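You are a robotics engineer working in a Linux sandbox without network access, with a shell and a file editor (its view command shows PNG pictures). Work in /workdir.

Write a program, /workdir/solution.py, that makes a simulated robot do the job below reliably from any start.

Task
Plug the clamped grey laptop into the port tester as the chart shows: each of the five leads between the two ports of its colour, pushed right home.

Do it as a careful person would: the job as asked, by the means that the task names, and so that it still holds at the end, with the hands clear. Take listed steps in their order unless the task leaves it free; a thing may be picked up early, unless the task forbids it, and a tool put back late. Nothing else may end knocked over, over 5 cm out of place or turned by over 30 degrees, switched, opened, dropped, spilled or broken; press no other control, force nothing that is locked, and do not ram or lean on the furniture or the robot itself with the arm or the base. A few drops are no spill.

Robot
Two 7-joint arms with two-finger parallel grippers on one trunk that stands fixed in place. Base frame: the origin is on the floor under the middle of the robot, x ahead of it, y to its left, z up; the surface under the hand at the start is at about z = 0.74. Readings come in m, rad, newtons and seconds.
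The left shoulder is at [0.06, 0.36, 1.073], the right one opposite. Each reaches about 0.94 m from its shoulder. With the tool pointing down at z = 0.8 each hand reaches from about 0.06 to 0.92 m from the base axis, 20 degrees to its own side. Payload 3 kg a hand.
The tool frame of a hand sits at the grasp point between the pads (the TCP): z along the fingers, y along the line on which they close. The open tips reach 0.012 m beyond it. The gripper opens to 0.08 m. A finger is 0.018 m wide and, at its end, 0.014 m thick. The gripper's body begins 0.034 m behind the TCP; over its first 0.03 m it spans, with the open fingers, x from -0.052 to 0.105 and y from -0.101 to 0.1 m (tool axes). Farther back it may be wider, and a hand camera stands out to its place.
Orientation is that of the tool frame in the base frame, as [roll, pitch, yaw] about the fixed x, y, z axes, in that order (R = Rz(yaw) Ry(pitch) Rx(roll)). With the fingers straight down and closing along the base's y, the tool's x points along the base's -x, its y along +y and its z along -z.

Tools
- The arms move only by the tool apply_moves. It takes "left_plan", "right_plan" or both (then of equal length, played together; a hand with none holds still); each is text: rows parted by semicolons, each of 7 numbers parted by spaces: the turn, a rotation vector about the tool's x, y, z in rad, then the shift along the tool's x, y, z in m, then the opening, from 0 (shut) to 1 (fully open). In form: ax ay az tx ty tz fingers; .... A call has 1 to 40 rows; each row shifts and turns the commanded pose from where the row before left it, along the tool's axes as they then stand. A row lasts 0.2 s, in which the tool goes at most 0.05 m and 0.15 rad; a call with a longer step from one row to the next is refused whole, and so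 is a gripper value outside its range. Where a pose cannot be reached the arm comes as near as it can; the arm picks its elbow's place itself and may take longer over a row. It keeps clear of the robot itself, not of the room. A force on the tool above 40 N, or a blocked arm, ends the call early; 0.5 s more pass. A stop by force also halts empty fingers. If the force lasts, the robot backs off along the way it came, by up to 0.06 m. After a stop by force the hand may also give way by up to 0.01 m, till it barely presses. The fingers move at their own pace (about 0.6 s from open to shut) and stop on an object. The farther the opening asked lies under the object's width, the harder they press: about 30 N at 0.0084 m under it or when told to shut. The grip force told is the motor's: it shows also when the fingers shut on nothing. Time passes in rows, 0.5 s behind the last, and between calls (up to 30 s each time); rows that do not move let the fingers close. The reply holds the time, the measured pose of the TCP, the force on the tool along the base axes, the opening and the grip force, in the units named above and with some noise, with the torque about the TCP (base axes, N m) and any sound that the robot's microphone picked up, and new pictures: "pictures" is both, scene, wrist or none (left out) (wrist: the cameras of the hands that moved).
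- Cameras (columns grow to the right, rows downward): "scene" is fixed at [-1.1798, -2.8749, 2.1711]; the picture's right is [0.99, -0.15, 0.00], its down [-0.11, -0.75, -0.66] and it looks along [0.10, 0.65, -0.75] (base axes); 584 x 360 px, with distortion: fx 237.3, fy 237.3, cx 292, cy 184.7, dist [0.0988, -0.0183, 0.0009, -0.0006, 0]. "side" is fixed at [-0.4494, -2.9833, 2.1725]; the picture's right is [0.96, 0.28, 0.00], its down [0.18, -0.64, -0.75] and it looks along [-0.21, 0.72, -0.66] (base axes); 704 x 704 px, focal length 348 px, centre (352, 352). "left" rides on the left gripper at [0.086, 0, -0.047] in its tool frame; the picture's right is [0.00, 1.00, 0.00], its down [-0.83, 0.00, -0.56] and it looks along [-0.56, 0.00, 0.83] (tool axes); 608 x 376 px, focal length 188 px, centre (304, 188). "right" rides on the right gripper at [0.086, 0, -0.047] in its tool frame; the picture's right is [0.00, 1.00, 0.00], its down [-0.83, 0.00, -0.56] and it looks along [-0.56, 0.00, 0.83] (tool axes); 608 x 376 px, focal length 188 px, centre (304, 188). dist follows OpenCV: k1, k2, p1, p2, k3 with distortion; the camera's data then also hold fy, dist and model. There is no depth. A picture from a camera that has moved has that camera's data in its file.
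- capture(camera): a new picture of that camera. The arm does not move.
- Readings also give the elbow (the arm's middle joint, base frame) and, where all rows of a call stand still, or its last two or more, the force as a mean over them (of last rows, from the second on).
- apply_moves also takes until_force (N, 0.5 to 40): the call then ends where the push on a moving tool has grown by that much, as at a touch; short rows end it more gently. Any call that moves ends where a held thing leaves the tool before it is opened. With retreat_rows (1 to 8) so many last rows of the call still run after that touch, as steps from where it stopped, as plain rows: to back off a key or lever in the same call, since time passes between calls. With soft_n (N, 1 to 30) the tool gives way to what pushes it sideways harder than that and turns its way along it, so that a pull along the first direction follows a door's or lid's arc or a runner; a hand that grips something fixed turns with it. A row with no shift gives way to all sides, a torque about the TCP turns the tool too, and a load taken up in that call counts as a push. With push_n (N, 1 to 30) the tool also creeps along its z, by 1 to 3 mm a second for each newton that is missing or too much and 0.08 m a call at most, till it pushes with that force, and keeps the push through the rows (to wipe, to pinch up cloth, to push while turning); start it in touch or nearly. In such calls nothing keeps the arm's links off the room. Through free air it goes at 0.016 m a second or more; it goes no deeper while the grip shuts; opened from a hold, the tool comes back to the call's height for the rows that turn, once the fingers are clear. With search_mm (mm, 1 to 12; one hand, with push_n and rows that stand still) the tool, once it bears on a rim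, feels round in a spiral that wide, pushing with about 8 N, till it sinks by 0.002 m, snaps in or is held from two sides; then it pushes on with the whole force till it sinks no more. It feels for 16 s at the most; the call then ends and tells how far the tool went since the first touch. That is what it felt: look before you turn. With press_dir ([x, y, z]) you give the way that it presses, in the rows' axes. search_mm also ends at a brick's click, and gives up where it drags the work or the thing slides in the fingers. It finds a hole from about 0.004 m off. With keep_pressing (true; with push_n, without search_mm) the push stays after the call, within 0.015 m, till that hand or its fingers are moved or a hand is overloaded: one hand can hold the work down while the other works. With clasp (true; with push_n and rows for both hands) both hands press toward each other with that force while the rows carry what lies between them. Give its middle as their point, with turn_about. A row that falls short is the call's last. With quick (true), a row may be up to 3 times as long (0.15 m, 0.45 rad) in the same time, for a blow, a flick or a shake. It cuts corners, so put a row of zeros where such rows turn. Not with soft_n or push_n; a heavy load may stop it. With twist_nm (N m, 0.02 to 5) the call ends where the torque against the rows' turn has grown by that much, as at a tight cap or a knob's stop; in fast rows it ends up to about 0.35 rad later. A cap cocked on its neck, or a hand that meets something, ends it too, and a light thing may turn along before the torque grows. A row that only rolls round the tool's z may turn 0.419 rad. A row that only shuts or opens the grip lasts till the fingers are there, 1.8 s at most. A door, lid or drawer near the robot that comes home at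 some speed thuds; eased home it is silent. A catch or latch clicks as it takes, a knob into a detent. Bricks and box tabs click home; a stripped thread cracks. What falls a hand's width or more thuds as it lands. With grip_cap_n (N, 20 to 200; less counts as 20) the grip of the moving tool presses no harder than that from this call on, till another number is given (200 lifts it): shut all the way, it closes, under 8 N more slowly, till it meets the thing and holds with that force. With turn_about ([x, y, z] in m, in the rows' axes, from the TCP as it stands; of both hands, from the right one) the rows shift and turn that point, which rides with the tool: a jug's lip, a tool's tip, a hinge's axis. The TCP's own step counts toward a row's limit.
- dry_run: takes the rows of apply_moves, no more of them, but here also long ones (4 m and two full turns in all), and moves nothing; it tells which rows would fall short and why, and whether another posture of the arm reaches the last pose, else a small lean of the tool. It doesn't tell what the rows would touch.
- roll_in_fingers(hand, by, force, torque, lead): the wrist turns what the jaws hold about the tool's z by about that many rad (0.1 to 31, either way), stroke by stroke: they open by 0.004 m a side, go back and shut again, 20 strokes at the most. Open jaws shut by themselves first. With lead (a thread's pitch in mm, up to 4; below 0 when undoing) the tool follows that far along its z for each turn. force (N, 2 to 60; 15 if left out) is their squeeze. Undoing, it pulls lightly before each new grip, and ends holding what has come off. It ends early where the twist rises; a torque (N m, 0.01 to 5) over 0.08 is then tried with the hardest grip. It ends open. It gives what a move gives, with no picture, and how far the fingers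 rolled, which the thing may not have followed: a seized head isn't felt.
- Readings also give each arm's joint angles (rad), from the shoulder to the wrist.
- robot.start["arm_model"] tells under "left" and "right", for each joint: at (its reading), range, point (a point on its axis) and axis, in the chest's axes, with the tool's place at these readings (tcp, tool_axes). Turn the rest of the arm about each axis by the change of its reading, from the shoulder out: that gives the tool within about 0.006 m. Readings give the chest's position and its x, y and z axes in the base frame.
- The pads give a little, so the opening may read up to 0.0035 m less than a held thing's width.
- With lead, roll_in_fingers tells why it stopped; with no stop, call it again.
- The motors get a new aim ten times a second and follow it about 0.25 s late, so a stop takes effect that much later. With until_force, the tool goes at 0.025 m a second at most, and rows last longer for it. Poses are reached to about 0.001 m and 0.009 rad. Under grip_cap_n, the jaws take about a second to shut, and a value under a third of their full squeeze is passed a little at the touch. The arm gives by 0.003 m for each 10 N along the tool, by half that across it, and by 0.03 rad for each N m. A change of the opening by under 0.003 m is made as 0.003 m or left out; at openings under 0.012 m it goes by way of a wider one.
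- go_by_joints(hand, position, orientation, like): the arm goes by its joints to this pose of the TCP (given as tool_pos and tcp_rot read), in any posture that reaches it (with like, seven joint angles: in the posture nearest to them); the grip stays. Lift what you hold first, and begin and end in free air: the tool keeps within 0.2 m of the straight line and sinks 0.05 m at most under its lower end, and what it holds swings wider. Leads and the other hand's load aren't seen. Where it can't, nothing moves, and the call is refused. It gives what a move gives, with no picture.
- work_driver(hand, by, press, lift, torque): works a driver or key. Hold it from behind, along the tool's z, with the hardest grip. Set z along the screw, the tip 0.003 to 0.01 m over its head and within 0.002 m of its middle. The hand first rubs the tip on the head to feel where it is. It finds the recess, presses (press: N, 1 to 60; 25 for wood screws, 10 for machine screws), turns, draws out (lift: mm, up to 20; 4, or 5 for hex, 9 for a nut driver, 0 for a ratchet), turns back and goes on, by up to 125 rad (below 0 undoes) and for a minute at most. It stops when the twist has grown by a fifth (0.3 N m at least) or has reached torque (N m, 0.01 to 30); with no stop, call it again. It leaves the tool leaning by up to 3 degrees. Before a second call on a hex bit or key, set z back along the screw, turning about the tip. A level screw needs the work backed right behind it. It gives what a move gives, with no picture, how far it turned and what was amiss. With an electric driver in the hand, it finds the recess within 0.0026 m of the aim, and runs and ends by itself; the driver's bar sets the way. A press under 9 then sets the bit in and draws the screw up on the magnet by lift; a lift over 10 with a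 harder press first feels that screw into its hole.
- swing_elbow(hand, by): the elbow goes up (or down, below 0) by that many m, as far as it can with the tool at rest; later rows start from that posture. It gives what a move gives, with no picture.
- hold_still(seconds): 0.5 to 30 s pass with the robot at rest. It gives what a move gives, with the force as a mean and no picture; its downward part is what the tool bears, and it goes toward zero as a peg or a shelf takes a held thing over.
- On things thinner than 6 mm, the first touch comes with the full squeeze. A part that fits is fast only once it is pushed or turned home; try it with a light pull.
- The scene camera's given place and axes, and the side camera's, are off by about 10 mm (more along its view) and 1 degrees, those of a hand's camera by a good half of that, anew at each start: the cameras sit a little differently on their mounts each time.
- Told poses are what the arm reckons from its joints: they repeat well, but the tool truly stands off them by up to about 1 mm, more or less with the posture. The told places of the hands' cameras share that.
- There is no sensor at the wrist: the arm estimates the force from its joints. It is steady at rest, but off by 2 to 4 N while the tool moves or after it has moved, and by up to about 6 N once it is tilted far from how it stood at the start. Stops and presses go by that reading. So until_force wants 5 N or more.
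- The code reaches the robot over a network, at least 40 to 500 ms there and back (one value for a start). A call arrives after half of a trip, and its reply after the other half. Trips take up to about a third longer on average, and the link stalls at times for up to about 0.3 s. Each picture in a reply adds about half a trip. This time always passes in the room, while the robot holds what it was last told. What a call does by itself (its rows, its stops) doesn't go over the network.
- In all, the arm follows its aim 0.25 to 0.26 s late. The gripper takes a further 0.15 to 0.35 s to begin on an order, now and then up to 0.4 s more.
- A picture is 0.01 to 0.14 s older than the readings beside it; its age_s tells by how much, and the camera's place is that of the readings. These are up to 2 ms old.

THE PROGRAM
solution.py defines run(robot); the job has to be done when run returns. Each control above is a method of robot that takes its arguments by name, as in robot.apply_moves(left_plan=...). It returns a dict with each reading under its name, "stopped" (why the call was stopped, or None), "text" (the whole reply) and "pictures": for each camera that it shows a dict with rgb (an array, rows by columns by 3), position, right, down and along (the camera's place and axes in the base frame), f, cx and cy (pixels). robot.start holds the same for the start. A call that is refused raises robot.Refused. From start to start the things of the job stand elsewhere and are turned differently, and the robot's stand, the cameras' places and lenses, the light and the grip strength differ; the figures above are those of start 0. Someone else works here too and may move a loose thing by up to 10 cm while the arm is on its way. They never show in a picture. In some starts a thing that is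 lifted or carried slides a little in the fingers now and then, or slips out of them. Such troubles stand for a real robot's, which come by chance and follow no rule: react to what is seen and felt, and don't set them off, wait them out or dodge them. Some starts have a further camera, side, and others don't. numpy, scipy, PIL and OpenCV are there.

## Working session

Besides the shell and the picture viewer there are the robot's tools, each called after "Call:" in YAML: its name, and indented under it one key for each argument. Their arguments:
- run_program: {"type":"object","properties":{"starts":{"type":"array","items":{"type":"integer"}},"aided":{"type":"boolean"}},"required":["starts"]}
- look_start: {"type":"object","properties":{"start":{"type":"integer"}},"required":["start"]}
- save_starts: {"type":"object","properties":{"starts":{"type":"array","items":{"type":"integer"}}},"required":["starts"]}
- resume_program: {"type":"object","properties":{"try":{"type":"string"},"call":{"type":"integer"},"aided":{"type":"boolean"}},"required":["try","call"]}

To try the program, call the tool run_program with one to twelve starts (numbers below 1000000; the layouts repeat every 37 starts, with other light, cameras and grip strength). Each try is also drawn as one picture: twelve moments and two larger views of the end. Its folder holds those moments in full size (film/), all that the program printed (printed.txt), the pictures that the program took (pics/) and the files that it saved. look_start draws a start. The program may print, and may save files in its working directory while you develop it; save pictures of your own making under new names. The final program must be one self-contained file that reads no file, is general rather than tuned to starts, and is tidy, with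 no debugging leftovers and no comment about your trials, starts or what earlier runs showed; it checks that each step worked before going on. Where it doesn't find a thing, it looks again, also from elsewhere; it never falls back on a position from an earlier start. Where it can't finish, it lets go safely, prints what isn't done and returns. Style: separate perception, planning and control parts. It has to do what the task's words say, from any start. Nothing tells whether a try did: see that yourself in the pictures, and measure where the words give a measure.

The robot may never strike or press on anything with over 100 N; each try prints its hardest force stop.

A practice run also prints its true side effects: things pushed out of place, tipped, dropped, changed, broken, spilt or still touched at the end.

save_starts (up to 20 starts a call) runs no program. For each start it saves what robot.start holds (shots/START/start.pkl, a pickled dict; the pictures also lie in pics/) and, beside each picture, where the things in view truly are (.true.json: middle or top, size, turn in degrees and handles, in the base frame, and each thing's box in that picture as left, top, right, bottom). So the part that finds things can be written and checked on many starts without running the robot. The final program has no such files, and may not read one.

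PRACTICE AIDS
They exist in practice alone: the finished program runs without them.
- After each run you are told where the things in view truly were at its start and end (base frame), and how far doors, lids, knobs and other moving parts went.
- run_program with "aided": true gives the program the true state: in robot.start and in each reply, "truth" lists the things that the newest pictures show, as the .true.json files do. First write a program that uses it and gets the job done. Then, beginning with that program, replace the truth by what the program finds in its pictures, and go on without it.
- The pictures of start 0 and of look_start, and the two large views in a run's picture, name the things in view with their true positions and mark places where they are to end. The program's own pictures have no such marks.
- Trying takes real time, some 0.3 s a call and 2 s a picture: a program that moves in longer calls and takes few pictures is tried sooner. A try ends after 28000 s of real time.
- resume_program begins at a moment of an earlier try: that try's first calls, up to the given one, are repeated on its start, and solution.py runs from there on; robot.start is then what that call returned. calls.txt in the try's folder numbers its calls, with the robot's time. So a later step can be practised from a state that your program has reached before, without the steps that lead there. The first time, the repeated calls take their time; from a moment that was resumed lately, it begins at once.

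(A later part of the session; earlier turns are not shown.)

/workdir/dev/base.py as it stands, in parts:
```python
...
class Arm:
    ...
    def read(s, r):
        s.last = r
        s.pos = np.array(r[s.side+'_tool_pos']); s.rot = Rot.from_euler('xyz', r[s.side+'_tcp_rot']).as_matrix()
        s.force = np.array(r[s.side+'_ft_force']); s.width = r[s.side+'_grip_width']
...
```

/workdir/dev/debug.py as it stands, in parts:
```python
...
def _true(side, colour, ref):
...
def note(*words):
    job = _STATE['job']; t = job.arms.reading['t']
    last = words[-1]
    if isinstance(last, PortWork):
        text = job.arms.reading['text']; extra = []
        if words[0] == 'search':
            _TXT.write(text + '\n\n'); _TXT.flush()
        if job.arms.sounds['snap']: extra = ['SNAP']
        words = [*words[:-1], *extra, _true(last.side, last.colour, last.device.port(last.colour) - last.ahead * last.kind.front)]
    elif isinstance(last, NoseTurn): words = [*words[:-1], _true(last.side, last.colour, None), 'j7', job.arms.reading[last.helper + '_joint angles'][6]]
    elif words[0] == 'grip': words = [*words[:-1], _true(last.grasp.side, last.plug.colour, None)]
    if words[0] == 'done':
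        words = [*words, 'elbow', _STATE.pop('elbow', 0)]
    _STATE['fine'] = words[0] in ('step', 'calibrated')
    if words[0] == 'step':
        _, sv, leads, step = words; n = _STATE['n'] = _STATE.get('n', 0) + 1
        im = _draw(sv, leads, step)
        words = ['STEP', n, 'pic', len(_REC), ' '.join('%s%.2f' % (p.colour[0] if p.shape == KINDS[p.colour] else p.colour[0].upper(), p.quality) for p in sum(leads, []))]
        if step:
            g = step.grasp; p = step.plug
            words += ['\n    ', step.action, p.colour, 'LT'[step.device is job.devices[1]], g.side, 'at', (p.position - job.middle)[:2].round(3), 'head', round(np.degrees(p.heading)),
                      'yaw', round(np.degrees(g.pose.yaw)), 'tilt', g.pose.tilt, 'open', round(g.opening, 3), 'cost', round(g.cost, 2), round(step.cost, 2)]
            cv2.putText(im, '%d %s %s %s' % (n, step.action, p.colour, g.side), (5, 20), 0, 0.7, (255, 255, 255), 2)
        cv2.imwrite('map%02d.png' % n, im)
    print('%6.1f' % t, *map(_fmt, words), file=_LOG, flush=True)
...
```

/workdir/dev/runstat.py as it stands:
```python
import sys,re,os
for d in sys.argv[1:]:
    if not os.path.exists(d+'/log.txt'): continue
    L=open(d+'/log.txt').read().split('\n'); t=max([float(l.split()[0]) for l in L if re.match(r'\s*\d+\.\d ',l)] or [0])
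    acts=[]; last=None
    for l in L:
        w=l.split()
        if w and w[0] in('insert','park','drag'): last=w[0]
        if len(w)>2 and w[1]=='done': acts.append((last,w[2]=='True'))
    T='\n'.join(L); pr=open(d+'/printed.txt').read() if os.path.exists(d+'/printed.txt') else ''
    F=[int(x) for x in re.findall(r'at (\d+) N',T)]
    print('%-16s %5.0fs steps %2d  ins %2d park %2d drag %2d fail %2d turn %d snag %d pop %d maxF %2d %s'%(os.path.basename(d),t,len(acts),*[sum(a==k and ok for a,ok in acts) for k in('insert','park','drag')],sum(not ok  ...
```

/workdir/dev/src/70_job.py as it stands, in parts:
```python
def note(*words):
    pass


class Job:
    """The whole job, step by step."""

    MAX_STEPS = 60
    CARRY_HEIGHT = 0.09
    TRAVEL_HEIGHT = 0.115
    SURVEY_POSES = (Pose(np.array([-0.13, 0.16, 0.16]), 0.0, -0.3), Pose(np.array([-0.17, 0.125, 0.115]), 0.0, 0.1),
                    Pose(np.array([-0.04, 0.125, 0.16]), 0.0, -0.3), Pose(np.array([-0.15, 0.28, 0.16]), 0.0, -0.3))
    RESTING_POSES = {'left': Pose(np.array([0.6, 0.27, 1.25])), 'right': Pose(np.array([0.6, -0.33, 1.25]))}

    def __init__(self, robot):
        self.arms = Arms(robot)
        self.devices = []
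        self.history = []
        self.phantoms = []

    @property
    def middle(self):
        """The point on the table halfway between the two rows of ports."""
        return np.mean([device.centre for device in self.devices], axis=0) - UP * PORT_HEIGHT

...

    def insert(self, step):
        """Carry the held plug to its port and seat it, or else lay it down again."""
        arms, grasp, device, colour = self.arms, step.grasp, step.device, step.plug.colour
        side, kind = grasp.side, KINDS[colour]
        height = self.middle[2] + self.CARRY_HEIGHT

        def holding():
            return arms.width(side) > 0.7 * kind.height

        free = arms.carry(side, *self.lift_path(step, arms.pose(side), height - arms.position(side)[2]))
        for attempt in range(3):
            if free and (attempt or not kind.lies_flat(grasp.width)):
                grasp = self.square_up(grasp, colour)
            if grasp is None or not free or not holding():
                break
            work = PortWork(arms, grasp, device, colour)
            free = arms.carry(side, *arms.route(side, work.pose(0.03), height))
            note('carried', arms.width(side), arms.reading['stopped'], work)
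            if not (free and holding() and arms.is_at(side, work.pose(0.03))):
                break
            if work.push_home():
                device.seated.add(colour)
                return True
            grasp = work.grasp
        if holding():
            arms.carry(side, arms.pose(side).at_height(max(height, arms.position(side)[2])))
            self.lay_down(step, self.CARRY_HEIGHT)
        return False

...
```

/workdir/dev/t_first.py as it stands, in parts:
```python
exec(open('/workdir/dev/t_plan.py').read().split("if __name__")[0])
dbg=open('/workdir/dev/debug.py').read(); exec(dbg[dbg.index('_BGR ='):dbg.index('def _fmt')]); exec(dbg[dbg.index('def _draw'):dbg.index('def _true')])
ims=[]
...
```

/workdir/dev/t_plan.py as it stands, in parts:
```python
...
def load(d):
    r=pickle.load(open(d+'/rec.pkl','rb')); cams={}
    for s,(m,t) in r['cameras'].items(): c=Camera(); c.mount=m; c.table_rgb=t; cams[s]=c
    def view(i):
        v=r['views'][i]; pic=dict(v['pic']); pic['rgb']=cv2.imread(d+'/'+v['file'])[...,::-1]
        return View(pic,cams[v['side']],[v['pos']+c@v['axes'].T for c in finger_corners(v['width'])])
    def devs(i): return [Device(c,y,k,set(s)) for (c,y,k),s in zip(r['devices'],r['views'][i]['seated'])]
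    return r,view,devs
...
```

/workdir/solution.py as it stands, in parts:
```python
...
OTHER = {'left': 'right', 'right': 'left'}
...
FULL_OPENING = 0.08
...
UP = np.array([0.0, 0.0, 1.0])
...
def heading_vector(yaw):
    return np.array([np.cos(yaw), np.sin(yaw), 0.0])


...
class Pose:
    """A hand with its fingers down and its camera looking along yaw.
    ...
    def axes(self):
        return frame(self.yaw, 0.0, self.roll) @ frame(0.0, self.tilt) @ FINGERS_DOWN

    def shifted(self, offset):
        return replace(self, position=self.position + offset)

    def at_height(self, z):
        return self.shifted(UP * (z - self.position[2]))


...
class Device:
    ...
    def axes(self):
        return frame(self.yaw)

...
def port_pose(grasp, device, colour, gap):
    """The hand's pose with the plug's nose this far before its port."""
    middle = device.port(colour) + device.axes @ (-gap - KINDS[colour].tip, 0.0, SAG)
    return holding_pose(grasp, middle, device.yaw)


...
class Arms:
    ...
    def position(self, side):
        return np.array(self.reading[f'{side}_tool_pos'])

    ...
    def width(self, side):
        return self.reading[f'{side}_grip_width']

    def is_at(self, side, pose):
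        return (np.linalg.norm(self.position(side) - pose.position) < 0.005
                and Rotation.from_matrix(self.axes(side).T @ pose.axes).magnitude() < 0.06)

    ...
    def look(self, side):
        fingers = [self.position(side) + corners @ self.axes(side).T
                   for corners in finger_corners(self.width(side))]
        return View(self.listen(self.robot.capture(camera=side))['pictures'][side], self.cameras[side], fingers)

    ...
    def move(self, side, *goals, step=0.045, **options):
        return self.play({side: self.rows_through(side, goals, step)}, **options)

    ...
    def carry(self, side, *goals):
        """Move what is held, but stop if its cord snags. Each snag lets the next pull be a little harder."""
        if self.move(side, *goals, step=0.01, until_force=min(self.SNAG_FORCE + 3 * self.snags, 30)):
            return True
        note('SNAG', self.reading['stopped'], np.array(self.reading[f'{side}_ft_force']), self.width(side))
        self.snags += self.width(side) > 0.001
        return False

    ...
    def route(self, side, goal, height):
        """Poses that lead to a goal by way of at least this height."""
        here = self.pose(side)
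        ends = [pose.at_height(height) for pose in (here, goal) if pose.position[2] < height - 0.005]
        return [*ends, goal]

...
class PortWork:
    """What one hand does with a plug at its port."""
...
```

View /workdir/view/a.png

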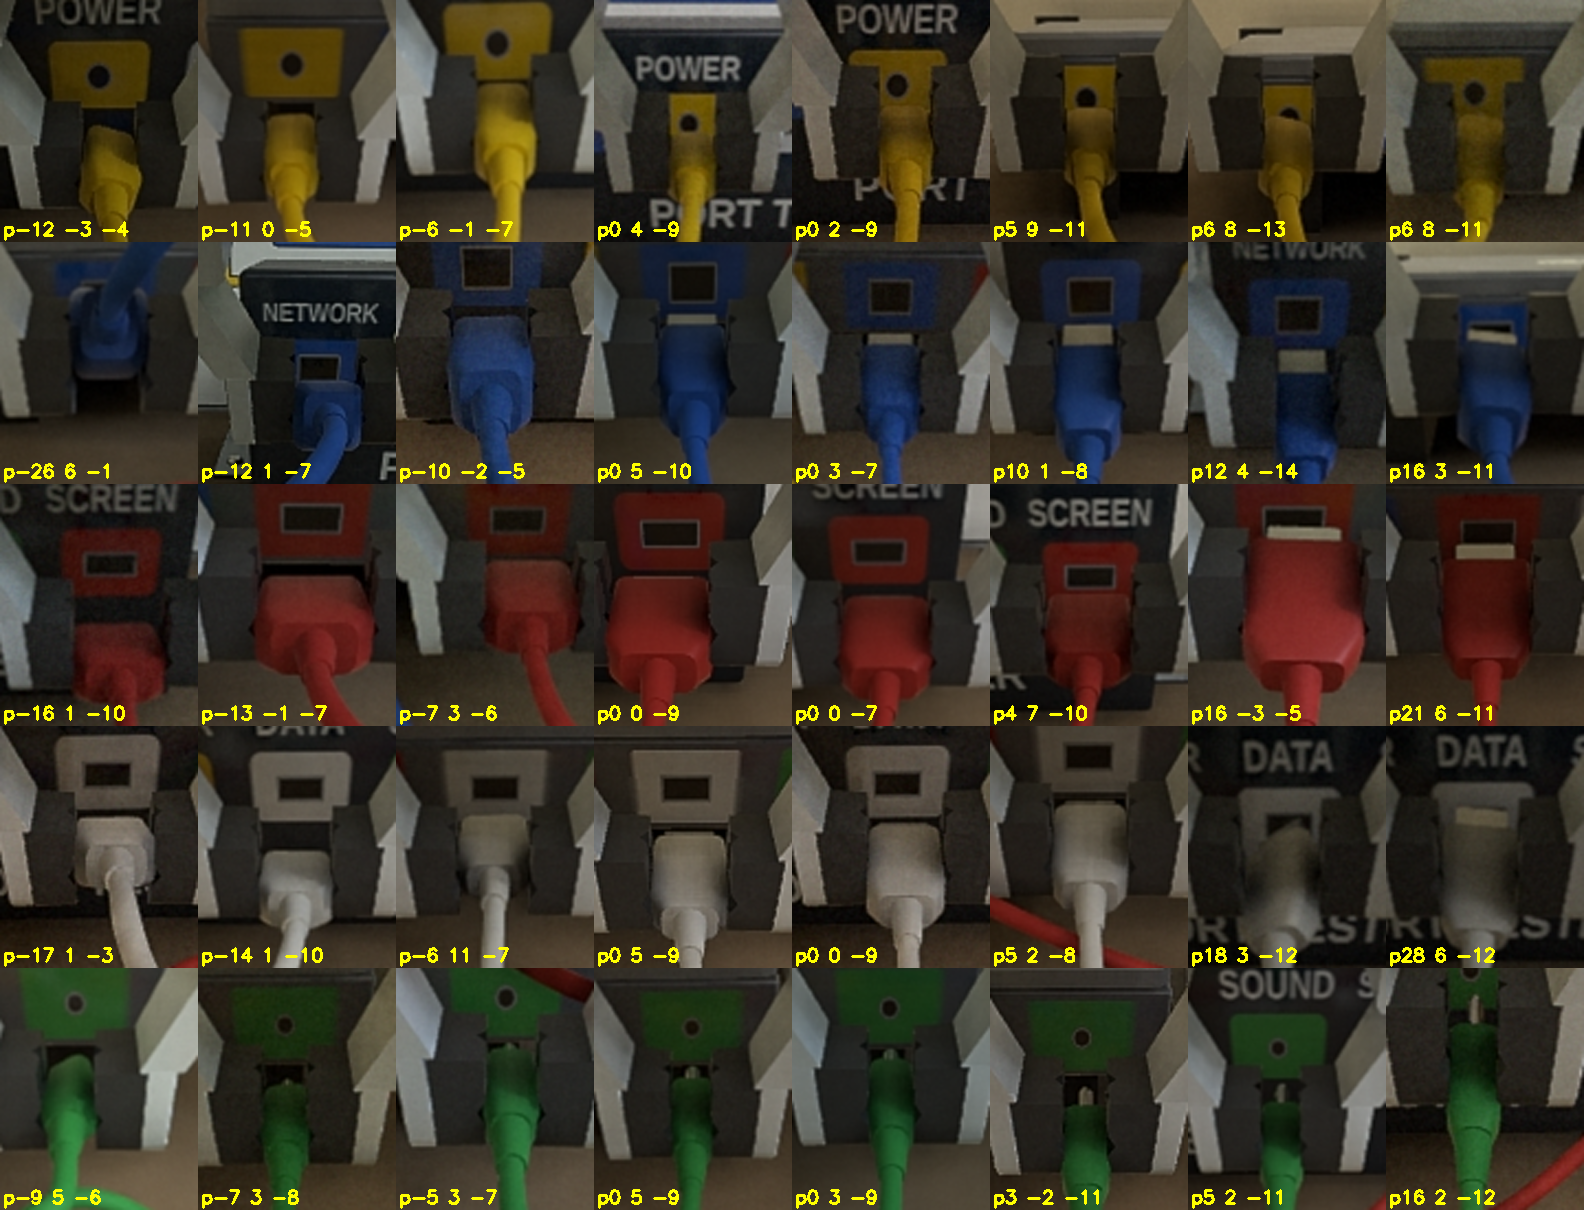

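```bash
cd /workdir; cat > dev/pushstat.py <<'E'
import re,glob,sys,numpy as np
R=[]
for d in sorted(sum([glob.glob(p) for p in sys.argv[1:]],[])):
    cur=None
    for line in open(d+'/log.txt'):
        m=re.match(r'\s+(insert|park|drag) (\w+) (\w) (\w+).*tilt (\S+)',line)
        if m: head=m.groups(); cur=None
        m=re.match(r'\s*[\d.]+ (\w+) .*\{v(\d+) hand (\S+) (\S+) p(\S+) port (\S+) (\S+) (\S+)',line)
        if m:
            v=[float(x) for x in m.groups()[2:]]
            if m[1]=='carried': cur=dict(d=d[5:],head=head,c=v,st=[],snap=None); R.append(cur)
            elif cur is not None:
                cur['st'].append((m[1][:4],v))
                if 'SNAP' in line: cur['snap']=m[1]
from collections import Counter
print(len(R),Counter(r['snap'] for r in R if r['st']))
for r in R:
    if r['st'] and r['snap']!='search':
        c=r['c']; print(r['d'],r['head'][1][:3],'t'+r['head'][4],'hand %d %d p%d y%.0f z%.0f |'%(c[0],c[1],c[2],c[4],c[5]),' '.join('%s(p%d %d,%d,%d)'%(n,v[2],*v[3:]) for n,v in r['st'][:2]),'->',r['snap'])
E
python3 dev/pushstat.py 'runs/02[2-4]_*'
```

```text
373 Counter({'search': 311, None: 30, 'firm': 26, 'behind': 2, 'regrip': 1})
022_start1 red t0.3 hand 3 -8 p-2 y-1 z3 | sear(p-8 -3,0,4) regr(p-5 -3,0,3) -> firm
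022_start13 blu t0 hand -1 -4 p0 y1 z3 | sear(p10 -10,-2,-1) -> None
022_start18 yel t0.3 hand 8 -13 p6 y-0 z-1 | sear(p4 -2,0,-2) regr(p4 -2,0,-2) -> firm
022_start18 whi t0 hand 1 -10 p1 y-0 z-1 | sear(p-4 -1,0,1) regr(p-3 -1,0,0) -> firm
022_start21 yel t0 hand -2 -6 p-4 y-1 z3 | sear(p-5 -2,0,2) regr(p-3 -2,0,1) -> firm
022_start24 yel t0.3 hand 7 -9 p1 y-1 z1 | sear(p7 -3,1,-2) -> None
022_start24 gre t0 hand 3 -8 p-7 y-1 z3 | sear(p-8 -7,0,3) regr(p-3 -8,0,1) -> firm
022_start26 red t0 hand 10 -10 p4 y1 z-0 | sear(p-1 -5,0,0) -> None
022_start26 red t0 hand 8 -11 p-3 y1 z-3 | sear(p-3 -6,0,0) -> None
022_start26 whi t0 hand -2 -8 p9 y-0 z3 | sear(p3 -5,-1,-1) regr(p3 -5,-1,-1) -> firm
022_start32 gre t0.15 hand 2 -8 p-6 y1 z2 | sear(p-6 -5,0,3) regr(p-3 -5,1,2) -> firm
022_start32 gre t0 hand 4 -6 p3 y1 z6 | sear(p15 -11,6,4) -> None
022_start7 blu t0.15 hand 2 -10 p0 y-0 z3 | sear(p-17 -14,-9,2) -> None
023_start10 blu t0 hand 4 -2 p6 y2 z8 | sear(p7 -4,1,0) regr(p3 -5,1,1) -> firm
023_start10 whi t0 hand 0 -6 p0 y1 z3 | sear(p-3 -5,2,3) -> None
023_start10 whi t0 hand 2 -5 p-11 y1 z4 | sear(p-7 -1,1,5) regr(p0 -2,1,2) -> firm
023_start10 whi t0 hand 1 -3 p-17 y1 z5 | sear(p-17 -5,0,7) -> None
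023_start11 red t0 hand 1 -7 p0 y-1 z3 | sear(p-6 -4,-3,2) regr(p-3 -4,-3,1) -> firm
023_start11 whi t0 hand -1 -8 p1 y-2 z2 | sear(p-5 0,-3,2) regr(p-2 0,-2,1) -> regrip
023_start15 red t0 hand 6 -7 p0 y-1 z2 | sear(p-6 -3,0,1) -> None
023_start15 gre t0 hand 5 -6 p-9 y-0 z5 | sear(p-2 -2,0,3) regr(p-1 -2,0,2) -> firm
023_start19 yel t0 hand 0 -5 p-11 y-2 z4 | sear(p-11 -1,0,6) regr(p-9 -1,0,5) -> firm
023_start19 yel t0 hand -1 -5 p-11 y1 z3 | sear(p-12 -2,0,4) regr(p-10 -2,0,3) -> behind
023_start20 gre t0 hand 0 -9 p4 y-1 z0 | sear(p1 -3,0,1) regr(p0 -3,0,1) -> None
023_start3 blu t0.3 hand 1 -8 p-7 y2 z3 | sear(p-7 -5,0,2) regr(p-4 -5,0,0) -> firm
023_start4 blu t0 hand 1 -7 p-5 y-1 z1 | sear(p-3 -1,-1,1) regr(p-2 -1,-1,1) -> firm
023_start4 whi t0 hand 11 -7 p-6 y-1 z2 | sear(p-3 -2,0,1) -> None
023_start4 whi t0 hand 1 -10 p-14 y-0 z-1 | sear(p-15 -4,0,5) -> None
024_start10 gre t0 hand -2 -8 p0 y-0 z1 | sear(p-1 -4,0,0) regr(p-1 -4,0,0) -> firm
024_start12 blu t0.3 hand 1 -7 p-12 y-0 z1 | sear(p-10 -6,-1,2) regr(p-2 -7,-1,0) -> behind
024_start12 whi t0.15 hand 6 -12 p28 y-1 z-2 | sear(p50 0,-5,-3) -> None
024_start12 whi t0.15 hand 3 -12 p18 y1 z-1 | sear(p43 -2,2,-11) -> None
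024_start13 yel t0.3 hand 7 -14 p-2 y-0 z-4 | sear(p-61 2,-3,-2) -> None
024_start14 yel t0 hand -11 -6 p-4 y-1 z5 | sear(p-2 -5,1,1) regr(p15 -5,0,-6) -> None
024_start14 yel t0 hand -3 -4 p-12 y-1 z4 | sear(p-12 -2,2,4) regr(p-10 -3,1,3) -> firm
024_start14 whi t0 hand 0 -9 p0 y-1 z-0 | sear(p-4 -1,0,1) regr(p-3 -1,0,1) -> firm
024_start14 gre t0 hand 6 -10 p-1 y-1 z1 | sear(p-2 -1,0,1) regr(p1 -2,0,0) -> None
024_start18 yel t0.3 hand 9 -11 p5 y-0 z-1 | sear(p12 -1,0,0) regr(p12 -1,0,0) -> None
024_start18 red t0 hand 6 -11 p21 y0 z2 | sear(p21 -4,0,-4) -> None
024_start19 yel t0 hand -1 -6 p-5 y0 z2 | sear(p-6 -2,1,2) regr(p-2 -2,0,1) -> firm
024_start21 yel t0.15 hand 3 -9 p1 y-0 z1 | sear(p1 -1,0,0) regr(p1 -1,0,0) -> firm
024_start21 blu t0.3 hand 3 -8 p1 y1 z1 | sear(p0 -12,-4,2) -> None
024_start21 blu t0 hand 0 -5 p-7 y-0 z1 | sear(p-6 -4,0,2) regr(p-2 -4,0,1) -> firm
024_start26 red t0 hand 1 -10 p-16 y0 z0 | sear(p-18 -5,0,6) regr(p19 -7,0,-8) -> None
024_start26 red t0 hand -1 -7 p-13 y0 z2 | sear(p-12 -6,0,5) regr(p7 -7,-1,-2) -> None
024_start26 red t0 hand -3 -5 p16 y-2 z4 | sear(p17 0,-1,16) -> None
024_start26 red t0 hand 0 -10 p-1 y0 z1 | sear(p-6 -8,0,2) -> None
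024_start26 gre t0 hand 3 -7 p-5 y0 z3 | sear(p-3 -3,-1,1) regr(p-3 -3,-1,1) -> firm
024_start32 blu t0.15 hand 6 -1 p-26 y1 z7 | sear(p-28 -4,0,10) -> None
024_start32 yel t0 hand -1 -7 p-6 y1 z2 | sear(p-6 -2,1,2) regr(p-2 -2,1,1) -> firm
024_start32 blu t0 hand 0 -4 p-10 y1 z5 | sear(p-14 -9,2,5) -> None
024_start4 blu t0 hand -2 -5 p-10 y-1 z3 | sear(p-9 -5,0,3) regr(p-3 -5,0,1) -> firm
024_start4 whi t0 hand 2 -7 p-6 y-0 z5 | sear(p-12 -4,0,5) -> None
024_start9 blu t0.3 hand 0 -8 p0 y2 z0 | sear(p-2 -14,-1,0) -> None
024_start9 yel t0.15 hand 8 -11 p6 y-2 z-0 | sear(p10 -2,0,-2) -> None
024_start9 blu t0 hand 0 -7 p-4 y3 z2 | sear(p-4 -6,0,0) regr(p-2 -5,1,0) -> firm
024_start9 gre t0 hand 5 -8 p0 y-0 z2 | sear(p0 -5,0,0) regr(p0 -5,0,0) -> firm
024_start9 gre t0 hand 2 -12 p16 y-0 z-2 | sear(p13 -8,0,-5) regr(p13 -8,0,-5) -> None
024_start9 gre t0 hand -2 -4 p1 y2 z0 | sear(p0 -2,0,0) regr(p0 -2,0,0) -> firm
```

```bash
cd /workdir; ls shots | head -50 | tr '\n' ' '; python3 - <<'E'
import json,glob,numpy as np
from collections import defaultdict
D=defaultdict(list)
for s in range(37):
    th={}
    for f in glob.glob(f'shots/{s}/**/*.true.json',recursive=True):
        t=json.load(open(f)); t=t['things'] if isinstance(t,dict) else t
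        for x in t: th[x['name']]=x
    if s==0: print(th.keys())
    T=[x for n,x in th.items() if 'tester' in n and 'port' in n and 'centre' in x]
    if not T: continue
    ref=np.array(T[0]['centre'])
    for n,x in th.items():
        if 'centre' in x and 'size' in x and not any(k in n for k in('plug','lead')):
            c=np.array(x['centre'])-ref
            if -0.6<c[1]<-0.1 and abs(c[0])<0.5: D[n].append((*c[:2].round(2),round(x['centre'][2]-0.74,2),x['size']))
for n,v in D.items(): print(n,len(v),max(v,key=lambda a:a[1]))
E
```

```text
0 1 10 11 12 13 14 15 16 17 18 19 2 20 21 22 23 24 25 26 27 28 29 3 30 31 32 33 34 35 36 4 5 6 7 8 9 dict_keys(['yellow power lead', 'yellow power plug', 'blue network lead', 'blue network plug', 'red screen lead', 'red screen plug', 'white data lead', 'white data plug', 'green sound lead', 'green sound plug'])
```

```bash
cd /workdir; cp -r dev/src dev/src_v4; python3 - <<'E'
import re
p='dev/src/70_job.py'; s=open(p).read()
s=s.replace('''    def insert(self, step):''','''    def inspect(self, grasp, device, colour):
        """Hold the plug before its port, where the other hand's camera can see it from the side."""
        arms, side, helper = self.arms, grasp.side, OTHER[grasp.side]
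        pose = port_pose(grasp, device, colour, 0.04).at_height(self.middle[2] + self.CARRY_HEIGHT)
        pose.position[1] = np.clip(pose.position[1], *self.middle[1] + self.INSPECTION_RANGES[side])
        if not arms.carry(side, *arms.route(side, pose, pose.position[2])):
            return None
        facing = device.yaw + (np.pi / 2 if helper == 'right' else -np.pi / 2)
        beside = Pose(pose.position - heading_vector(facing) * 0.17 + UP * 0.05, facing, 0.35)
        arms.opening[helper] = FULL_OPENING
        arms.move(helper, beside.shifted(UP * 0.15 - heading_vector(facing) * 0.03), beside)
        view = arms.look(helper)
        note('inspect', arms.is_at(helper, beside), arms.is_at(side, pose), colour, grasp)
        arms.move(helper, beside.shifted(UP * 0.15 - heading_vector(facing) * 0.03), self.RESTING_POSES[helper])
        return grasp

    def insert(self, step):''')
s=s.replace('''            work = PortWork(arms, grasp, device, colour)
            free = arms.carry(side, *arms.route''','''            if self.inspect(grasp, device, colour) is None:
                break
            work = PortWork(arms, grasp, device, colour)
            free = arms.carry(side, *arms.route''')
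s=s.replace('''    RESTING_POSES =''','''    INSPECTION_RANGES = {'left': (-0.12, 0.18), 'right': (-0.24, 0.10)}
    RESTING_POSES =''',1)
open(p,'w').write(s)
p='dev/debug.py'; s=open(p).read()
s=s.replace('''    elif words[0] == 'grip':''','''    elif words[0] == 'inspect':
        a = job.arms; _REC[-1]['holder'] = dict(pos=a.position(last.side), axes=a.axes(last.side), width=a.width(last.side), colour=words[-2], to_plug=last.to_plug.copy(), tilt=last.pose.tilt)
        words = [*words[:-2], 'v%d' % (len(_REC) - 1), _true(last.side, words[-2], None)]
    elif words[0] == 'grip':''')
open(p,'w').write(s)
E
cat dev/build.sh; dev/build.sh dev/debug.py; python3 -c "import ast;ast.parse(open('solution.py').read())"
```

```text
#!/bin/bash
# usage: build.sh [extra files...]
cd /workdir; cat dev/src/*.py "$@" > solution.py; python3 -c "import ast;ast.parse(open('solution.py').read())"
```

Call:
run_program:
  starts: [0,1,2,6,16,22]
  aided: true

```text
start 0: the program ran to its end; ended at 2926 s after 1009 calls; force stops 9, the hardest at 67 N; side effects: none; picture: runs/025_start0/film.png
truly, at the start (base frame, m): yellow power lead middle [0.622, 0.183, 0.743]; yellow power plug middle [0.666, 0.049, 0.745], turned -170.0 degrees; yellow power plug middle [0.628, 0.042, 0.745], turned -170.0 degrees; blue network lead middle [0.669, -0.258, 0.743]; blue network plug middle [0.671, -0.115, 0.747], turned 7.0 degrees; blue network plug middle [0.633, -0.12, 0.747], turned 7.0 degrees; red screen lead middle [0.514, 0.058, 0.743]; red screen plug middle [0.529, -0.08, 0.745], turned -180.0 degrees; red screen plug middle [0.491, -0.08, 0.745], turned -180.0 degrees; white data lead middle [0.449, -0.322, 0.743]; white data plug middle [0.498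, -0.19, 0.745], turned -12.0 degrees; white data plug middle [0.461, -0.182, 0.745], turned -12.0 degrees; green sound lead middle [0.533, 0.234, 0.742]; green sound plug middle [0.495, 0.096, 0.745], turned 157.0 degrees; green sound plug middle [0.46, 0.111, 0.745], turned 157.0 degrees
truly, at the end (base frame, m): yellow power lead middle [0.667, 0.057, 0.782]; yellow power plug middle [0.713, 0.21, 0.792], turned 92.0 degrees; yellow power plug middle [0.714, -0.138, 0.792], turned -175.0 degrees; blue network lead middle [0.599, 0.027, 0.764]; blue network plug middle [0.716, -0.095, 0.792], turned -92.0 degrees; blue network plug middle [0.716, 0.168, 0.792], turned -88.0 degrees; red screen lead middle [0.62, -0.065, 0.771]; red screen plug middle [0.713, 0.126, 0.792], turned -89.0 degrees; red screen plug middle [0.712, -0.262, 0.792], turned -95.0 degrees; white data lead middle [0.601, -0.058, 0.765]; white data plug middle [0.713, -0.179, 0.792], turned -91.0 degrees; white data plug middle [0.713, 0.084, 0.792], turned -89.0 degrees; green sound lead middle [0.597, -0.085, 0.766]; green sound plug middle [0.717, 0.042, 0.792], turned -90.0 degrees; green sound plug middle [0.717, -0.222, 0.792], turned -90.0 degrees

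start 1: the program ran to its end; ended at 923 s after 428 calls; force stops 5, the hardest at 70 N; side effects: none; picture: runs/025_start1/film.png
truly, at the start (base frame, m): yellow power lead middle [0.449, 0.113, 0.743]; yellow power plug middle [0.494, -0.011, 0.745], turned -149.0 degrees; yellow power plug middle [0.461, -0.03, 0.745], turned -149.0 degrees; blue network lead middle [0.403, -0.223, 0.745]; blue network plug middle [0.503, -0.12, 0.747], turned -35.0 degrees; blue network plug middle [0.474, -0.1, 0.747], turned -30.0 degrees; red screen lead middle [0.383, 0.167, 0.743]; red screen plug middle [0.424, 0.033, 0.745], turned -170.0 degrees; red screen plug middle [0.387, 0.026, 0.745], turned -170.0 degrees; white data lead middle [0.355, -0.226, 0.744]; white data plug middle [0.4, -0.093, 0.745], turned -17.0 degrees; port test chart middle [0.786, -0.235, 0.873], turned -90.0 degrees
truly, at the end (base frame, m): yellow power lead middle [0.5, 0.051, 0.776]; yellow power plug middle [0.563, 0.21, 0.792], turned -89.0 degrees; yellow power plug middle [0.561, -0.137, 0.791], turned -92.0 degrees; blue network lead middle [0.466, 0.018, 0.769]; blue network plug middle [0.566, -0.096, 0.792], turned -90.0 degrees; blue network plug middle [0.566, 0.168, 0.792], turned 92.0 degrees; red screen lead middle [0.476, -0.064, 0.774]; red screen plug middle [0.563, 0.125, 0.792], turned -87.0 degrees; red screen plug middle [0.563, -0.263, 0.792], turned -92.0 degrees; white data lead middle [0.453, -0.045, 0.767]; white data plug middle [0.563, -0.18, 0.792], turned -90.0 degrees; white data plug middle [0.563, 0.085, 0.792], turned -93.0 degrees; green sound lead middle [0.446, -0.089, 0.767]; green sound plug middle [0.567, 0.042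, 0.792], turned -90.0 degrees; green sound plug middle [0.567, -0.222, 0.792], turned -90.0 degrees

start 2: the program ran to its end; ended at 3637 s after 1518 calls; force stops 5, the hardest at 45 N; side effects: none; picture: runs/025_start2/film.png
truly, at the start (base frame, m): yellow power lead middle [0.724, 0.218, 0.743]; yellow power plug middle [0.686, 0.083, 0.745], turned 157.0 degrees; yellow power plug middle [0.651, 0.098, 0.745], turned 157.0 degrees; blue network lead middle [0.617, -0.165, 0.743]; blue network plug middle [0.627, -0.023, 0.747], turned 3.0 degrees; blue network plug middle [0.59, -0.025, 0.747], turned 3.0 degrees; red screen lead middle [0.581, 0.262, 0.743]; red screen plug middle [0.57, 0.122, 0.745], turned 168.0 degrees; red screen plug middle [0.533, 0.13, 0.745], turned 168.0 degrees; white data lead middle [0.459, -0.134, 0.743]; white data plug middle [0.521, -0.008, 0.745], turned -18.0 degrees; white data plug middle [0.485, 0.004, 0.745], turned -18.0 degrees; green sound lead middle [0.461, 0.384, 0.742]; green sound plug middle [0.477, 0.242, 0.745], turned 179.0 degrees; green sound plug middle [0.439, 0.242, 0.745], turned 179.0 degrees
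truly, at the end (base frame, m): yellow power lead middle [0.627, 0.169, 0.768]; yellow power plug middle [0.713, 0.36, 0.792], turned -88.0 degrees; yellow power plug middle [0.713, 0.012, 0.792], turned -90.0 degrees; blue network lead middle [0.525, 0.297, 0.763]; blue network plug middle [0.546, 0.196, 0.749], turned -138.0 degrees; blue network plug middle [0.716, 0.318, 0.792], turned -90.0 degrees; red screen lead middle [0.651, 0.002, 0.772]; red screen plug middle [0.68, 0.051, 0.745], turned 172.0 degrees; red screen plug middle [0.711, -0.112, 0.791], turned 84.0 degrees; white data lead middle [0.584, 0.225, 0.77]; white data plug middle [0.616, 0.067, 0.75], turned -132.0 degrees; white data plug middle [0.709, 0.232, 0.791], turned -83.0 degrees; green sound lead middle [0.615, 0.094, 0.76]; green sound plug middle [0.716, 0.192, 0.792], turned -90.0 degrees; green sound plug middle [0.717, -0.072, 0.792], turned -91.0 degrees
Not done: the blue lead is not in the tester.
Not done: the red lead is not in the laptop.
Not done: the white lead is not in the tester.

start 6: the program ran to its end; ended at 831 s after 391 calls; force stops 0; side effects: none; picture: runs/025_start6/film.png
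truly, at the start (base frame, m): yellow power lead middle [0.763, 0.239, 0.743]; yellow power plug middle [0.704, 0.111, 0.745], turned 147.0 degrees; yellow power plug middle [0.672, 0.132, 0.745], turned 147.0 degrees; blue network lead middle [0.741, -0.183, 0.743]; blue network plug middle [0.729, -0.041, 0.747], turned 13.0 degrees; blue network plug middle [0.692, -0.049, 0.747], turned 13.0 degrees; red screen lead middle [0.634, 0.234, 0.743]; red screen plug middle [0.61, 0.096, 0.745], turned 163.0 degrees; red screen plug middle [0.574, 0.107, 0.745], turned 163.0 degrees; white data lead middle [0.565, -0.172, 0.743]; white data plug middle [0.572, -0.031, 0.745], turned 5.0 degrees; white data plug middle [0.534, -0.034, 0.745], turned 5.0 degrees; green sound lead middle [0.491, 0.339, 0.742]; green sound plug middle [0.53, 0.201, 0.745], turned -172.0 degrees; green sound plug middle [0.492, 0.196, 0.745], turned -172.0 degrees
truly, at the end (base frame, m): yellow power lead middle [0.665, 0.186, 0.766]; yellow power plug middle [0.764, 0.36, 0.792], turned -89.0 degrees; yellow power plug middle [0.764, 0.012, 0.792], turned -91.0 degrees; blue network lead middle [0.645, 0.185, 0.764]; blue network plug middle [0.766, 0.054, 0.792], turned -91.0 degrees; blue network plug middle [0.766, 0.318, 0.792], turned -89.0 degrees; red screen lead middle [0.677, 0.084, 0.778]; red screen plug middle [0.763, 0.276, 0.792], turned -90.0 degrees; red screen plug middle [0.763, -0.113, 0.792], turned -91.0 degrees; white data lead middle [0.644, 0.1, 0.765]; white data plug middle [0.763, -0.03, 0.792], turned -91.0 degrees; white data plug middle [0.763, 0.233, 0.792], turned -89.0 degrees; green sound lead middle [0.647, 0.061, 0.766]; green sound plug middle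 [0.767, 0.192, 0.792], turned -90.0 degrees; green sound plug middle [0.767, -0.072, 0.792], turned -90.0 degrees

start 16: the program ran to its end; ended at 1074 s after 487 calls; force stops 1, the hardest at 42 N; side effects: none; picture: runs/025_start16/film.png
truly, at the start (base frame, m): yellow power lead middle [0.491, 0.217, 0.743]; yellow power plug middle [0.527, 0.081, 0.745], turned -172.0 degrees; yellow power plug middle [0.491, 0.076, 0.745], turned 180.0 degrees; blue network lead middle [0.539, -0.301, 0.743]; blue network plug middle [0.512, -0.161, 0.747], turned 19.0 degrees; blue network plug middle [0.476, -0.174, 0.747], turned 19.0 degrees; red screen lead middle [0.437, 0.215, 0.743]; red screen plug middle [0.415, 0.069, 0.745], turned 166.0 degrees; red screen plug middle [0.384, 0.094, 0.745], turned 170.0 degrees; white data lead middle [0.425, -0.185, 0.742]; white data plug middle [0.482, -0.054, 0.745], turned -3.0 degrees; white data plug middle [0.444, -0.052, 0.745], turned -3.0 degrees; green sound lead middle [0.244, 0.121, 0.73]; green sound plug middle [0.33, 0.01, 0.745], turned -149.0 degrees; port test chart middle [0.797, -0.225, 0.873], turned -90.0 degrees; yellow cloth middle [0.516, -0.645, 0.755], its own corners [[0.474, -0.6, 0.741], [0.434, -0.669, 0.748], [0.614, -0.723, 0.741], [0.539, -0.583, 0.741]], 30% lying open
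truly, at the end (base frame, m): yellow power lead middle [0.472, 0.03, 0.76]; yellow power plug middle [0.564, 0.21, 0.792], turned -90.0 degrees; yellow power plug middle [0.563, -0.138, 0.791], turned -90.0 degrees; blue network lead middle [0.448, 0.034, 0.76]; blue network plug middle [0.566, -0.096, 0.792], turned -91.0 degrees; blue network plug middle [0.566, 0.168, 0.792], turned -89.0 degrees; red screen lead middle [0.48, -0.07, 0.771]; red screen plug middle [0.563, 0.126, 0.792], turned -90.0 degrees; red screen plug middle [0.564, -0.264, 0.792], turned -90.0 degrees; white data lead middle [0.508, 0.02, 0.772]; white data plug middle [0.564, -0.18, 0.792], turned -90.0 degrees; white data plug middle [0.563, 0.084, 0.792], turned -88.0 degrees; green sound lead middle [0.446, -0.09, 0.766]; green sound plug middle [0.567, 0.042, 0.792], turned -90.0 degrees; green sound plug middle [0.567, -0.222, 0.792], turned -90.0 degrees

start 22: the program ran to its end; ended at 589 s after 303 calls; force stops 0; side effects: none; picture: runs/025_start22/film.png
truly, at the start (base frame, m): yellow power lead middle [0.483, 0.212, 0.743]; yellow power plug middle [0.494, 0.072, 0.745], turned 177.0 degrees; yellow power plug middle [0.456, 0.074, 0.745], turned 177.0 degrees; blue network lead middle [0.494, -0.247, 0.743]; blue network plug middle [0.526, -0.108, 0.747], turned -5.0 degrees; blue network plug middle [0.489, -0.105, 0.747], turned -5.0 degrees; red screen lead middle [0.392, 0.254, 0.743]; red screen plug middle [0.408, 0.114, 0.745], turned 179.0 degrees; red screen plug middle [0.37, 0.115, 0.745], turned 179.0 degrees; white data plug middle [0.382, -0.047, 0.745], turned -37.0 degrees; port test chart middle [0.797, -0.175,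 0.873], turned -90.0 degrees
truly, at the end (base frame, m): yellow power lead middle [0.469, 0.068, 0.76]; yellow power plug middle [0.563, 0.259, 0.792], turned -87.0 degrees; yellow power plug middle [0.563, -0.088, 0.791], turned -91.0 degrees; blue network lead middle [0.445, 0.085, 0.765]; blue network plug middle [0.566, -0.046, 0.792], turned -91.0 degrees; blue network plug middle [0.566, 0.218, 0.792], turned -89.0 degrees; red screen lead middle [0.477, -0.019, 0.777]; red screen plug middle [0.563, 0.176, 0.792], turned -90.0 degrees; red screen plug middle [0.563, -0.214, 0.793], turned -90.0 degrees; white data lead middle [0.445, 0.002, 0.765]; white data plug middle [0.563, -0.13, 0.792], turned -91.0 degrees; white data plug middle [0.563, 0.134, 0.792], turned -89.0 degrees; green sound lead middle [0.446, -0.04, 0.765]; green sound plug middle [0.567, 0.092, 0.792], turned -90.0 degrees; green sound plug middle [0.567, -0.172, 0.792], turned -90.0 degrees
```

```bash
cd /workdir; python3 dev/runstat.py runs/025_*; python3 dev/brief.py runs/025_start2 | cut -c1-200; grep -h ELB runs/025_*/log.txt | head
```

```text
025_start0        2916s steps 47  ins 12 park  2 drag  7 fail 26 turn 0 snag 5 pop 2 maxF 67 
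025_start1         916s steps 16  ins 10 park  0 drag  2 fail  4 turn 1 snag 2 pop 0 maxF 70 
025_start16       1066s steps 19  ins 11 park  1 drag  6 fail  1 turn 0 snag 0 pop 1 maxF 42 
025_start2        3630s steps 60  ins 12 park  1 drag 11 fail 36 turn 8 snag 11 pop 4 maxF 45 NOT DONE
025_start22        582s steps 13  ins 10 park  0 drag  2 fail  1 turn 0 snag 1 pop 0 maxF  0 
025_start6         824s steps 16  ins 10 park  1 drag  4 fail  1 turn 0 snag 0 pop 0 maxF  0 
== runs/025_start2
 1 v14 n10 inse yel T l [-.076 -.024] h-114 y-78 t0 c1.4 q0.96 g11.0 <inspect True True v16 {v17 hand 5 -9 p0 ext0}> sear! OK
 2 v22 n9 inse yel L l [-.037 -.044] h-45 y-54 t15 c1.1 q0.92 g10.8 <inspect True True v24 {v25 hand 6 -13 p0 ext-0}> sear! OK
 3 v30 n8 inse blu L l [-.137 -.148] h93 y57 t0 c1.1 q0.97 g14.2 <inspect True True v32 {v33 hand 2 -7 p0 ext0}> sear! OK
 4 v38 n7 inse blu T l [-.09 -.132] h-42 y-24 t.3 c0.9 q0.97 g14.2 <inspect True True v40 {v41 hand 4 -10 p1 ext1}> sear! OK
 5 v46 n6 inse gre L l [-.249 .117] h-90 y-90 t0 c2.4 q0.99 g8.9 <inspect True True v48 {v49 hand 3 -9 p0 ext0}> sear! OK
 6 v54 n5 inse gre T l [-.287 .117] h-90 y-99 t.3 c0.7 q0.96 g8.9 <inspect True True v56 {v57 hand 6 -11 p0 ext0}> sear! OK
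 7 v62 n4 inse whi L l [-.242 -.119] h72 y65 t0 c4.4 q0.90 g15.8 <inspect True True v64 {v65 hand 2 -10 p0 ext1}> sear! OK
 8 v70 n3 inse whi T r [-.189 -.129] h-51 y-58 t0 c1.1 q0.88 g15.8 <inspect True True v72 {v73 hand 2 -13 p1 ext0}> sear! OK
 9 v78 n2 drag red T l [-.189 .008] h-99 y-105 t0 c5.3 g2.4 OK
10 v81 n2 inse red T r [-.166 -.058] h-63 y-59 t0 c4.1 q0.91 H5 g21.6 <SNAG 8 [4.5 -0.2 -3.3]> <SNAG 12 [3.3 9.4 0.1]> laid21.6 FAIL
14 v91 n1 inse red T l [-.16 -.062] h-69 y-78 t.3 c3.2 q0.93 g19.9(p-13) <inspect True True v93 {v94 hand 8 -10 p-13 ext10}> sear(p-71 @3,-1,2) FAIL
18 v105 n1 drag red L l [-.127 .001] h-81 y-47 t.3 c8.2 g2.4 <SNAG 7 [3.7 -5.1 2]> laid2.4 FAIL
22 v114 n2 inse red T r [-.056 -.208] h-9 y18 t.3 c8.1 q0.90 g12.7(p-26) <SNAG 5 [2.6 3.2 -7.7]> <STOP carry left the> <SNAG 1 [-0.4 2.7 0.5]> laid0.0 FAIL
23 v118 n2 inse red T r [-.087 -.232] h-54 y-9 t.3 c2.8 q0.94 g10.3(p-14) TURN <inspect True True v124 {v125 hand 2 -4 p1 ext1}> sear! OK
27 v136 n1 inse red L l [-.107 .023] h-63 y-85 t0 c7.1 q0.82 g20.2 <inspect True True v138 {v139 hand 5 -8 p0 ext1}> sear(p-13 @-5,-1,6) <SNAG 11 [6.6 2.5 -2.9]> laid19.9 FAIL
31 v150 n0 drag red L r [-.164 .05] h159 y91 t15 c13.0 g0.0(p-38) FAIL
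35 v159 n0 drag red L l [-.047 -.092] h-25 y-56 t0 c13.8 H8 H7 H9 FAIL
39 v167 n0 drag red L r [-.041 -.293] h-58 y76 t.3 c12.4 g0.0 FAIL
43 v176 n0 drag red L r [-.041 -.293] h-57 y56 t.3 c13.9 g0.0(p1) FAIL
47 v185 n0 drag red L r [-.035 -.292] h-49 y81 t.3 c15.9 g0.0(p1) FAIL
51 v194 n0 drag red L l [-.037 -.292] h-51 y57 t.3 c16.8 g0.0(p1) FAIL
55 v203 n0 drag red L r [-.035 -.291] h-46 y58 t15 c18.0 g0.0(p-30) FAIL
59 v212 n0 drag red L l [-.036 -.292] h-49 y58 t.3 c19.4 g0.0(p1) FAIL
63 v221 n0 drag red L r [-.035 -.291] h-46 y81 t.3 c19.9 g0.0(p1) FAIL
67 v230 n0 drag red L r [-.187 .049] h160 y107 t.3 c20.8 <early stop [-0.8 0.9 23.1] 0.7> H22 H4 g0.0(p-18) FAIL
71 v239 n0 drag red L l [-.186 .045] h114 y-46 t0 c20.8 H10 H10 H10 FAIL
75 v247 n0 drag red L l [-.062 -.087] h-32 y-36 t.3 c22.3 H4 g2.6(p-31) <HEARD pop, pop> OK POP <port red 6.657e-05> <port blue 0.01502> <port white 0.04841>
79 v258 n1 drag whi T r [-.103 -.148] h-47 y150 t0 c8.6 H5 g0.0(p2) FAIL
83 v267 n2 drag whi T l [-.104 -.144] h-41 y-36 t0 c9.1 H4 g0.0(p-4) FAIL
87 v276 n2 drag blu T r [-.164 .067] h32 y99 t0 c7.0 g2.6(p-12) OK
91 v285 n3 drag blu T l [-.122 .101] h14 y-28 t0 c6.8 g2.2(p-7) <HEARD pop> OK POP <port blue 0> <port red 0.002069> <port blue 0.02102> <port white 0.05452>
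92 v290 n4 inse whi T l [-.098 -.093] h-27 y-27 t.3 c5.5 q0.69 H4 g15.6 <inspect True True v292 {v293 hand 8 -13 p0 ext0}> sear! OK
96 v304 n2 drag red L l [-.076 -.136] h-97 y-36 t0 c12.5 g2.6(p-23) OK
100 v313 n2 drag red L l [-.058 -.026] h-15 y-18 t.3 c13.2 H3 g0.0(p10) FAIL
104 v322 n2 drag blu T r [-.162 -.093] h-81 y89 t0 c16.1 g2.6(p7) <SNAG 8 [6.9 4.4 -1.1]> laid2.6 FAIL
108 v331 n2 inse blu T l [-.172 -.095] h-90 y-108 t0 c11.2 q0.89 H4 g15.6 <STOP carry left the> <HEARD thud> <SNAG 10 [-0.2 -0.5 2.1]> FAIL
112 v341 n1 drag red L l [-.037 .002] h-7 y-1 t.3 c15.2 g2.4(p-2) laid2.4 <HEARD pop> OK POP <port blue 0.01096> <port red 0.005105> <port blue 0.03641> <port white 0.07086>
116 v352 n3 park red L l [-.168 -.119] h120 y-82 t0 c6.5 q0.61 FAIL
120 v361 n3 park red L r [-.168 -.119] h120 y98 t0 c7.8 q0.62 FAIL
124 v370 n3 park red L r [-.169 -.12] h120 y98 t0 c10.1 q0.62 FAIL
128 v379 n3 drag whi T l [-.132 -.156] h147 y-10 t.3 c9.0 H3 g0.0 FAIL
132 v388 n4 drag whi T l [-.039 -.181] h-18 y8 t0 c8.9 H7 H7 H7 FAIL
136 v396 n4 drag whi T l [-.038 -.176] h9 y-3 t0 c8.6 g2.9(p-6) OK
137 v399 n4 inse whi T r [-.106 -.167] h12 y12 t0 c0.3 q0.94 g16.1(p17) <inspect True True v401 {v402 hand -2 -11 p17 ext13}> sear(p13 @-6,-2,-5) regr(p14 @-6,-1,-5) firm(p19 @-6,-1,-7) behi(p67 @4,-1
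141 v420 n3 drag whi T l [-.019 -.156] h-15 y-5 t.3 c11.3 g2.6(p35) <SNAG 7 [11.4 -6.4 0.3]> laid2.6 FAIL
145 v429 n4 drag whi T l [-.108 -.152] h7 y-24 t0 c9.6 H4 g2.4 OK
146 v432 n4 inse whi T l [-.123 -.153] h24 y31 t.3 c5.0 q0.94 g15.8(p16) <inspect True True v434 {v435 hand 3 -14 p16 ext12}> sear(p11 @-6,-2,-4) regr(p24 @-6,-1,-9) firm(p35 @-5,-1,-11) behi(p0 @-9,-
150 v453 n4 park red L r [-.183 -.102] h108 y-63 t.3 c10.4 q0.45 FAIL
154 v462 n4 inse blu T l [-.142 -.066] h-87 y-87 t0 c13.4 q0.85 g14.2(p1) <inspect True True v464 {v465 hand 3 -7 p1 ext1}> sear! OK
158 v476 n1 drag blu L r [-.094 .017] h59 y54 t0 c8.6 H5 g2.4 OK
161 v483 n3 inse blu L l [-.071 .083] h42 y15 t.3 c5.3 q0.78 H4 g13.2(p-9) laid13.2 FAIL
162 v487 n3 park blu L l [-.137 .084] h123 y-48 t15 c2.8 q0.86 g13.9(p-15) OK
163 v491 n3 inse blu L l [-.174 .092] h120 y84 t0 c4.3 q0.91 g14.2(p13) <inspect True True v493 {v494 hand 7 -7 p13 ext10}> sear(p6 @-5,-0,-1) TURN <inspect True True v504 {v505 hand 0 -4 p0 ext0}> se
167 v516 n1 drag whi T l [-.106 -.002] h-14 y-15 t0 c12.0 H4 g0.0(p2) FAIL
171 v525 n1 drag whi T l [-.068 -.175] h-84 y-74 t.3 c11.6 H4 g2.2(p-32) <STOP carry at 45 N> <SNAG 2 [14.8 -6 2.5]> <STOP lay_down at 42 N> <HEARD pop, thud> laid1.7 FAIL POP <port red 0.000333> <por
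175 v536 n1 drag blu T l [-.066 .212] h25 y43 t0 c11.6 H4 g0.0 FAIL
179 v545 n1 drag whi T l [-.064 .032] h93 y-81 t0 c12.1 H3 g3.1(p-39) <SNAG 11 [2.9 13 2.3]> laid3.1 FAIL
183 v554 n2 drag blu T l [-.003 -.002] h-48 y4 t15 c7.2 H3 g0.0(p15) FAIL
187 v563 n2 drag blu T l [-.006 -.004] h-57 y-51 t0 c8.8 g2.9 OK
191 v572 n2 drag blu T l [-.109 .036] h-63 y1 t0 c6.1 g2.9(p8) OK
```

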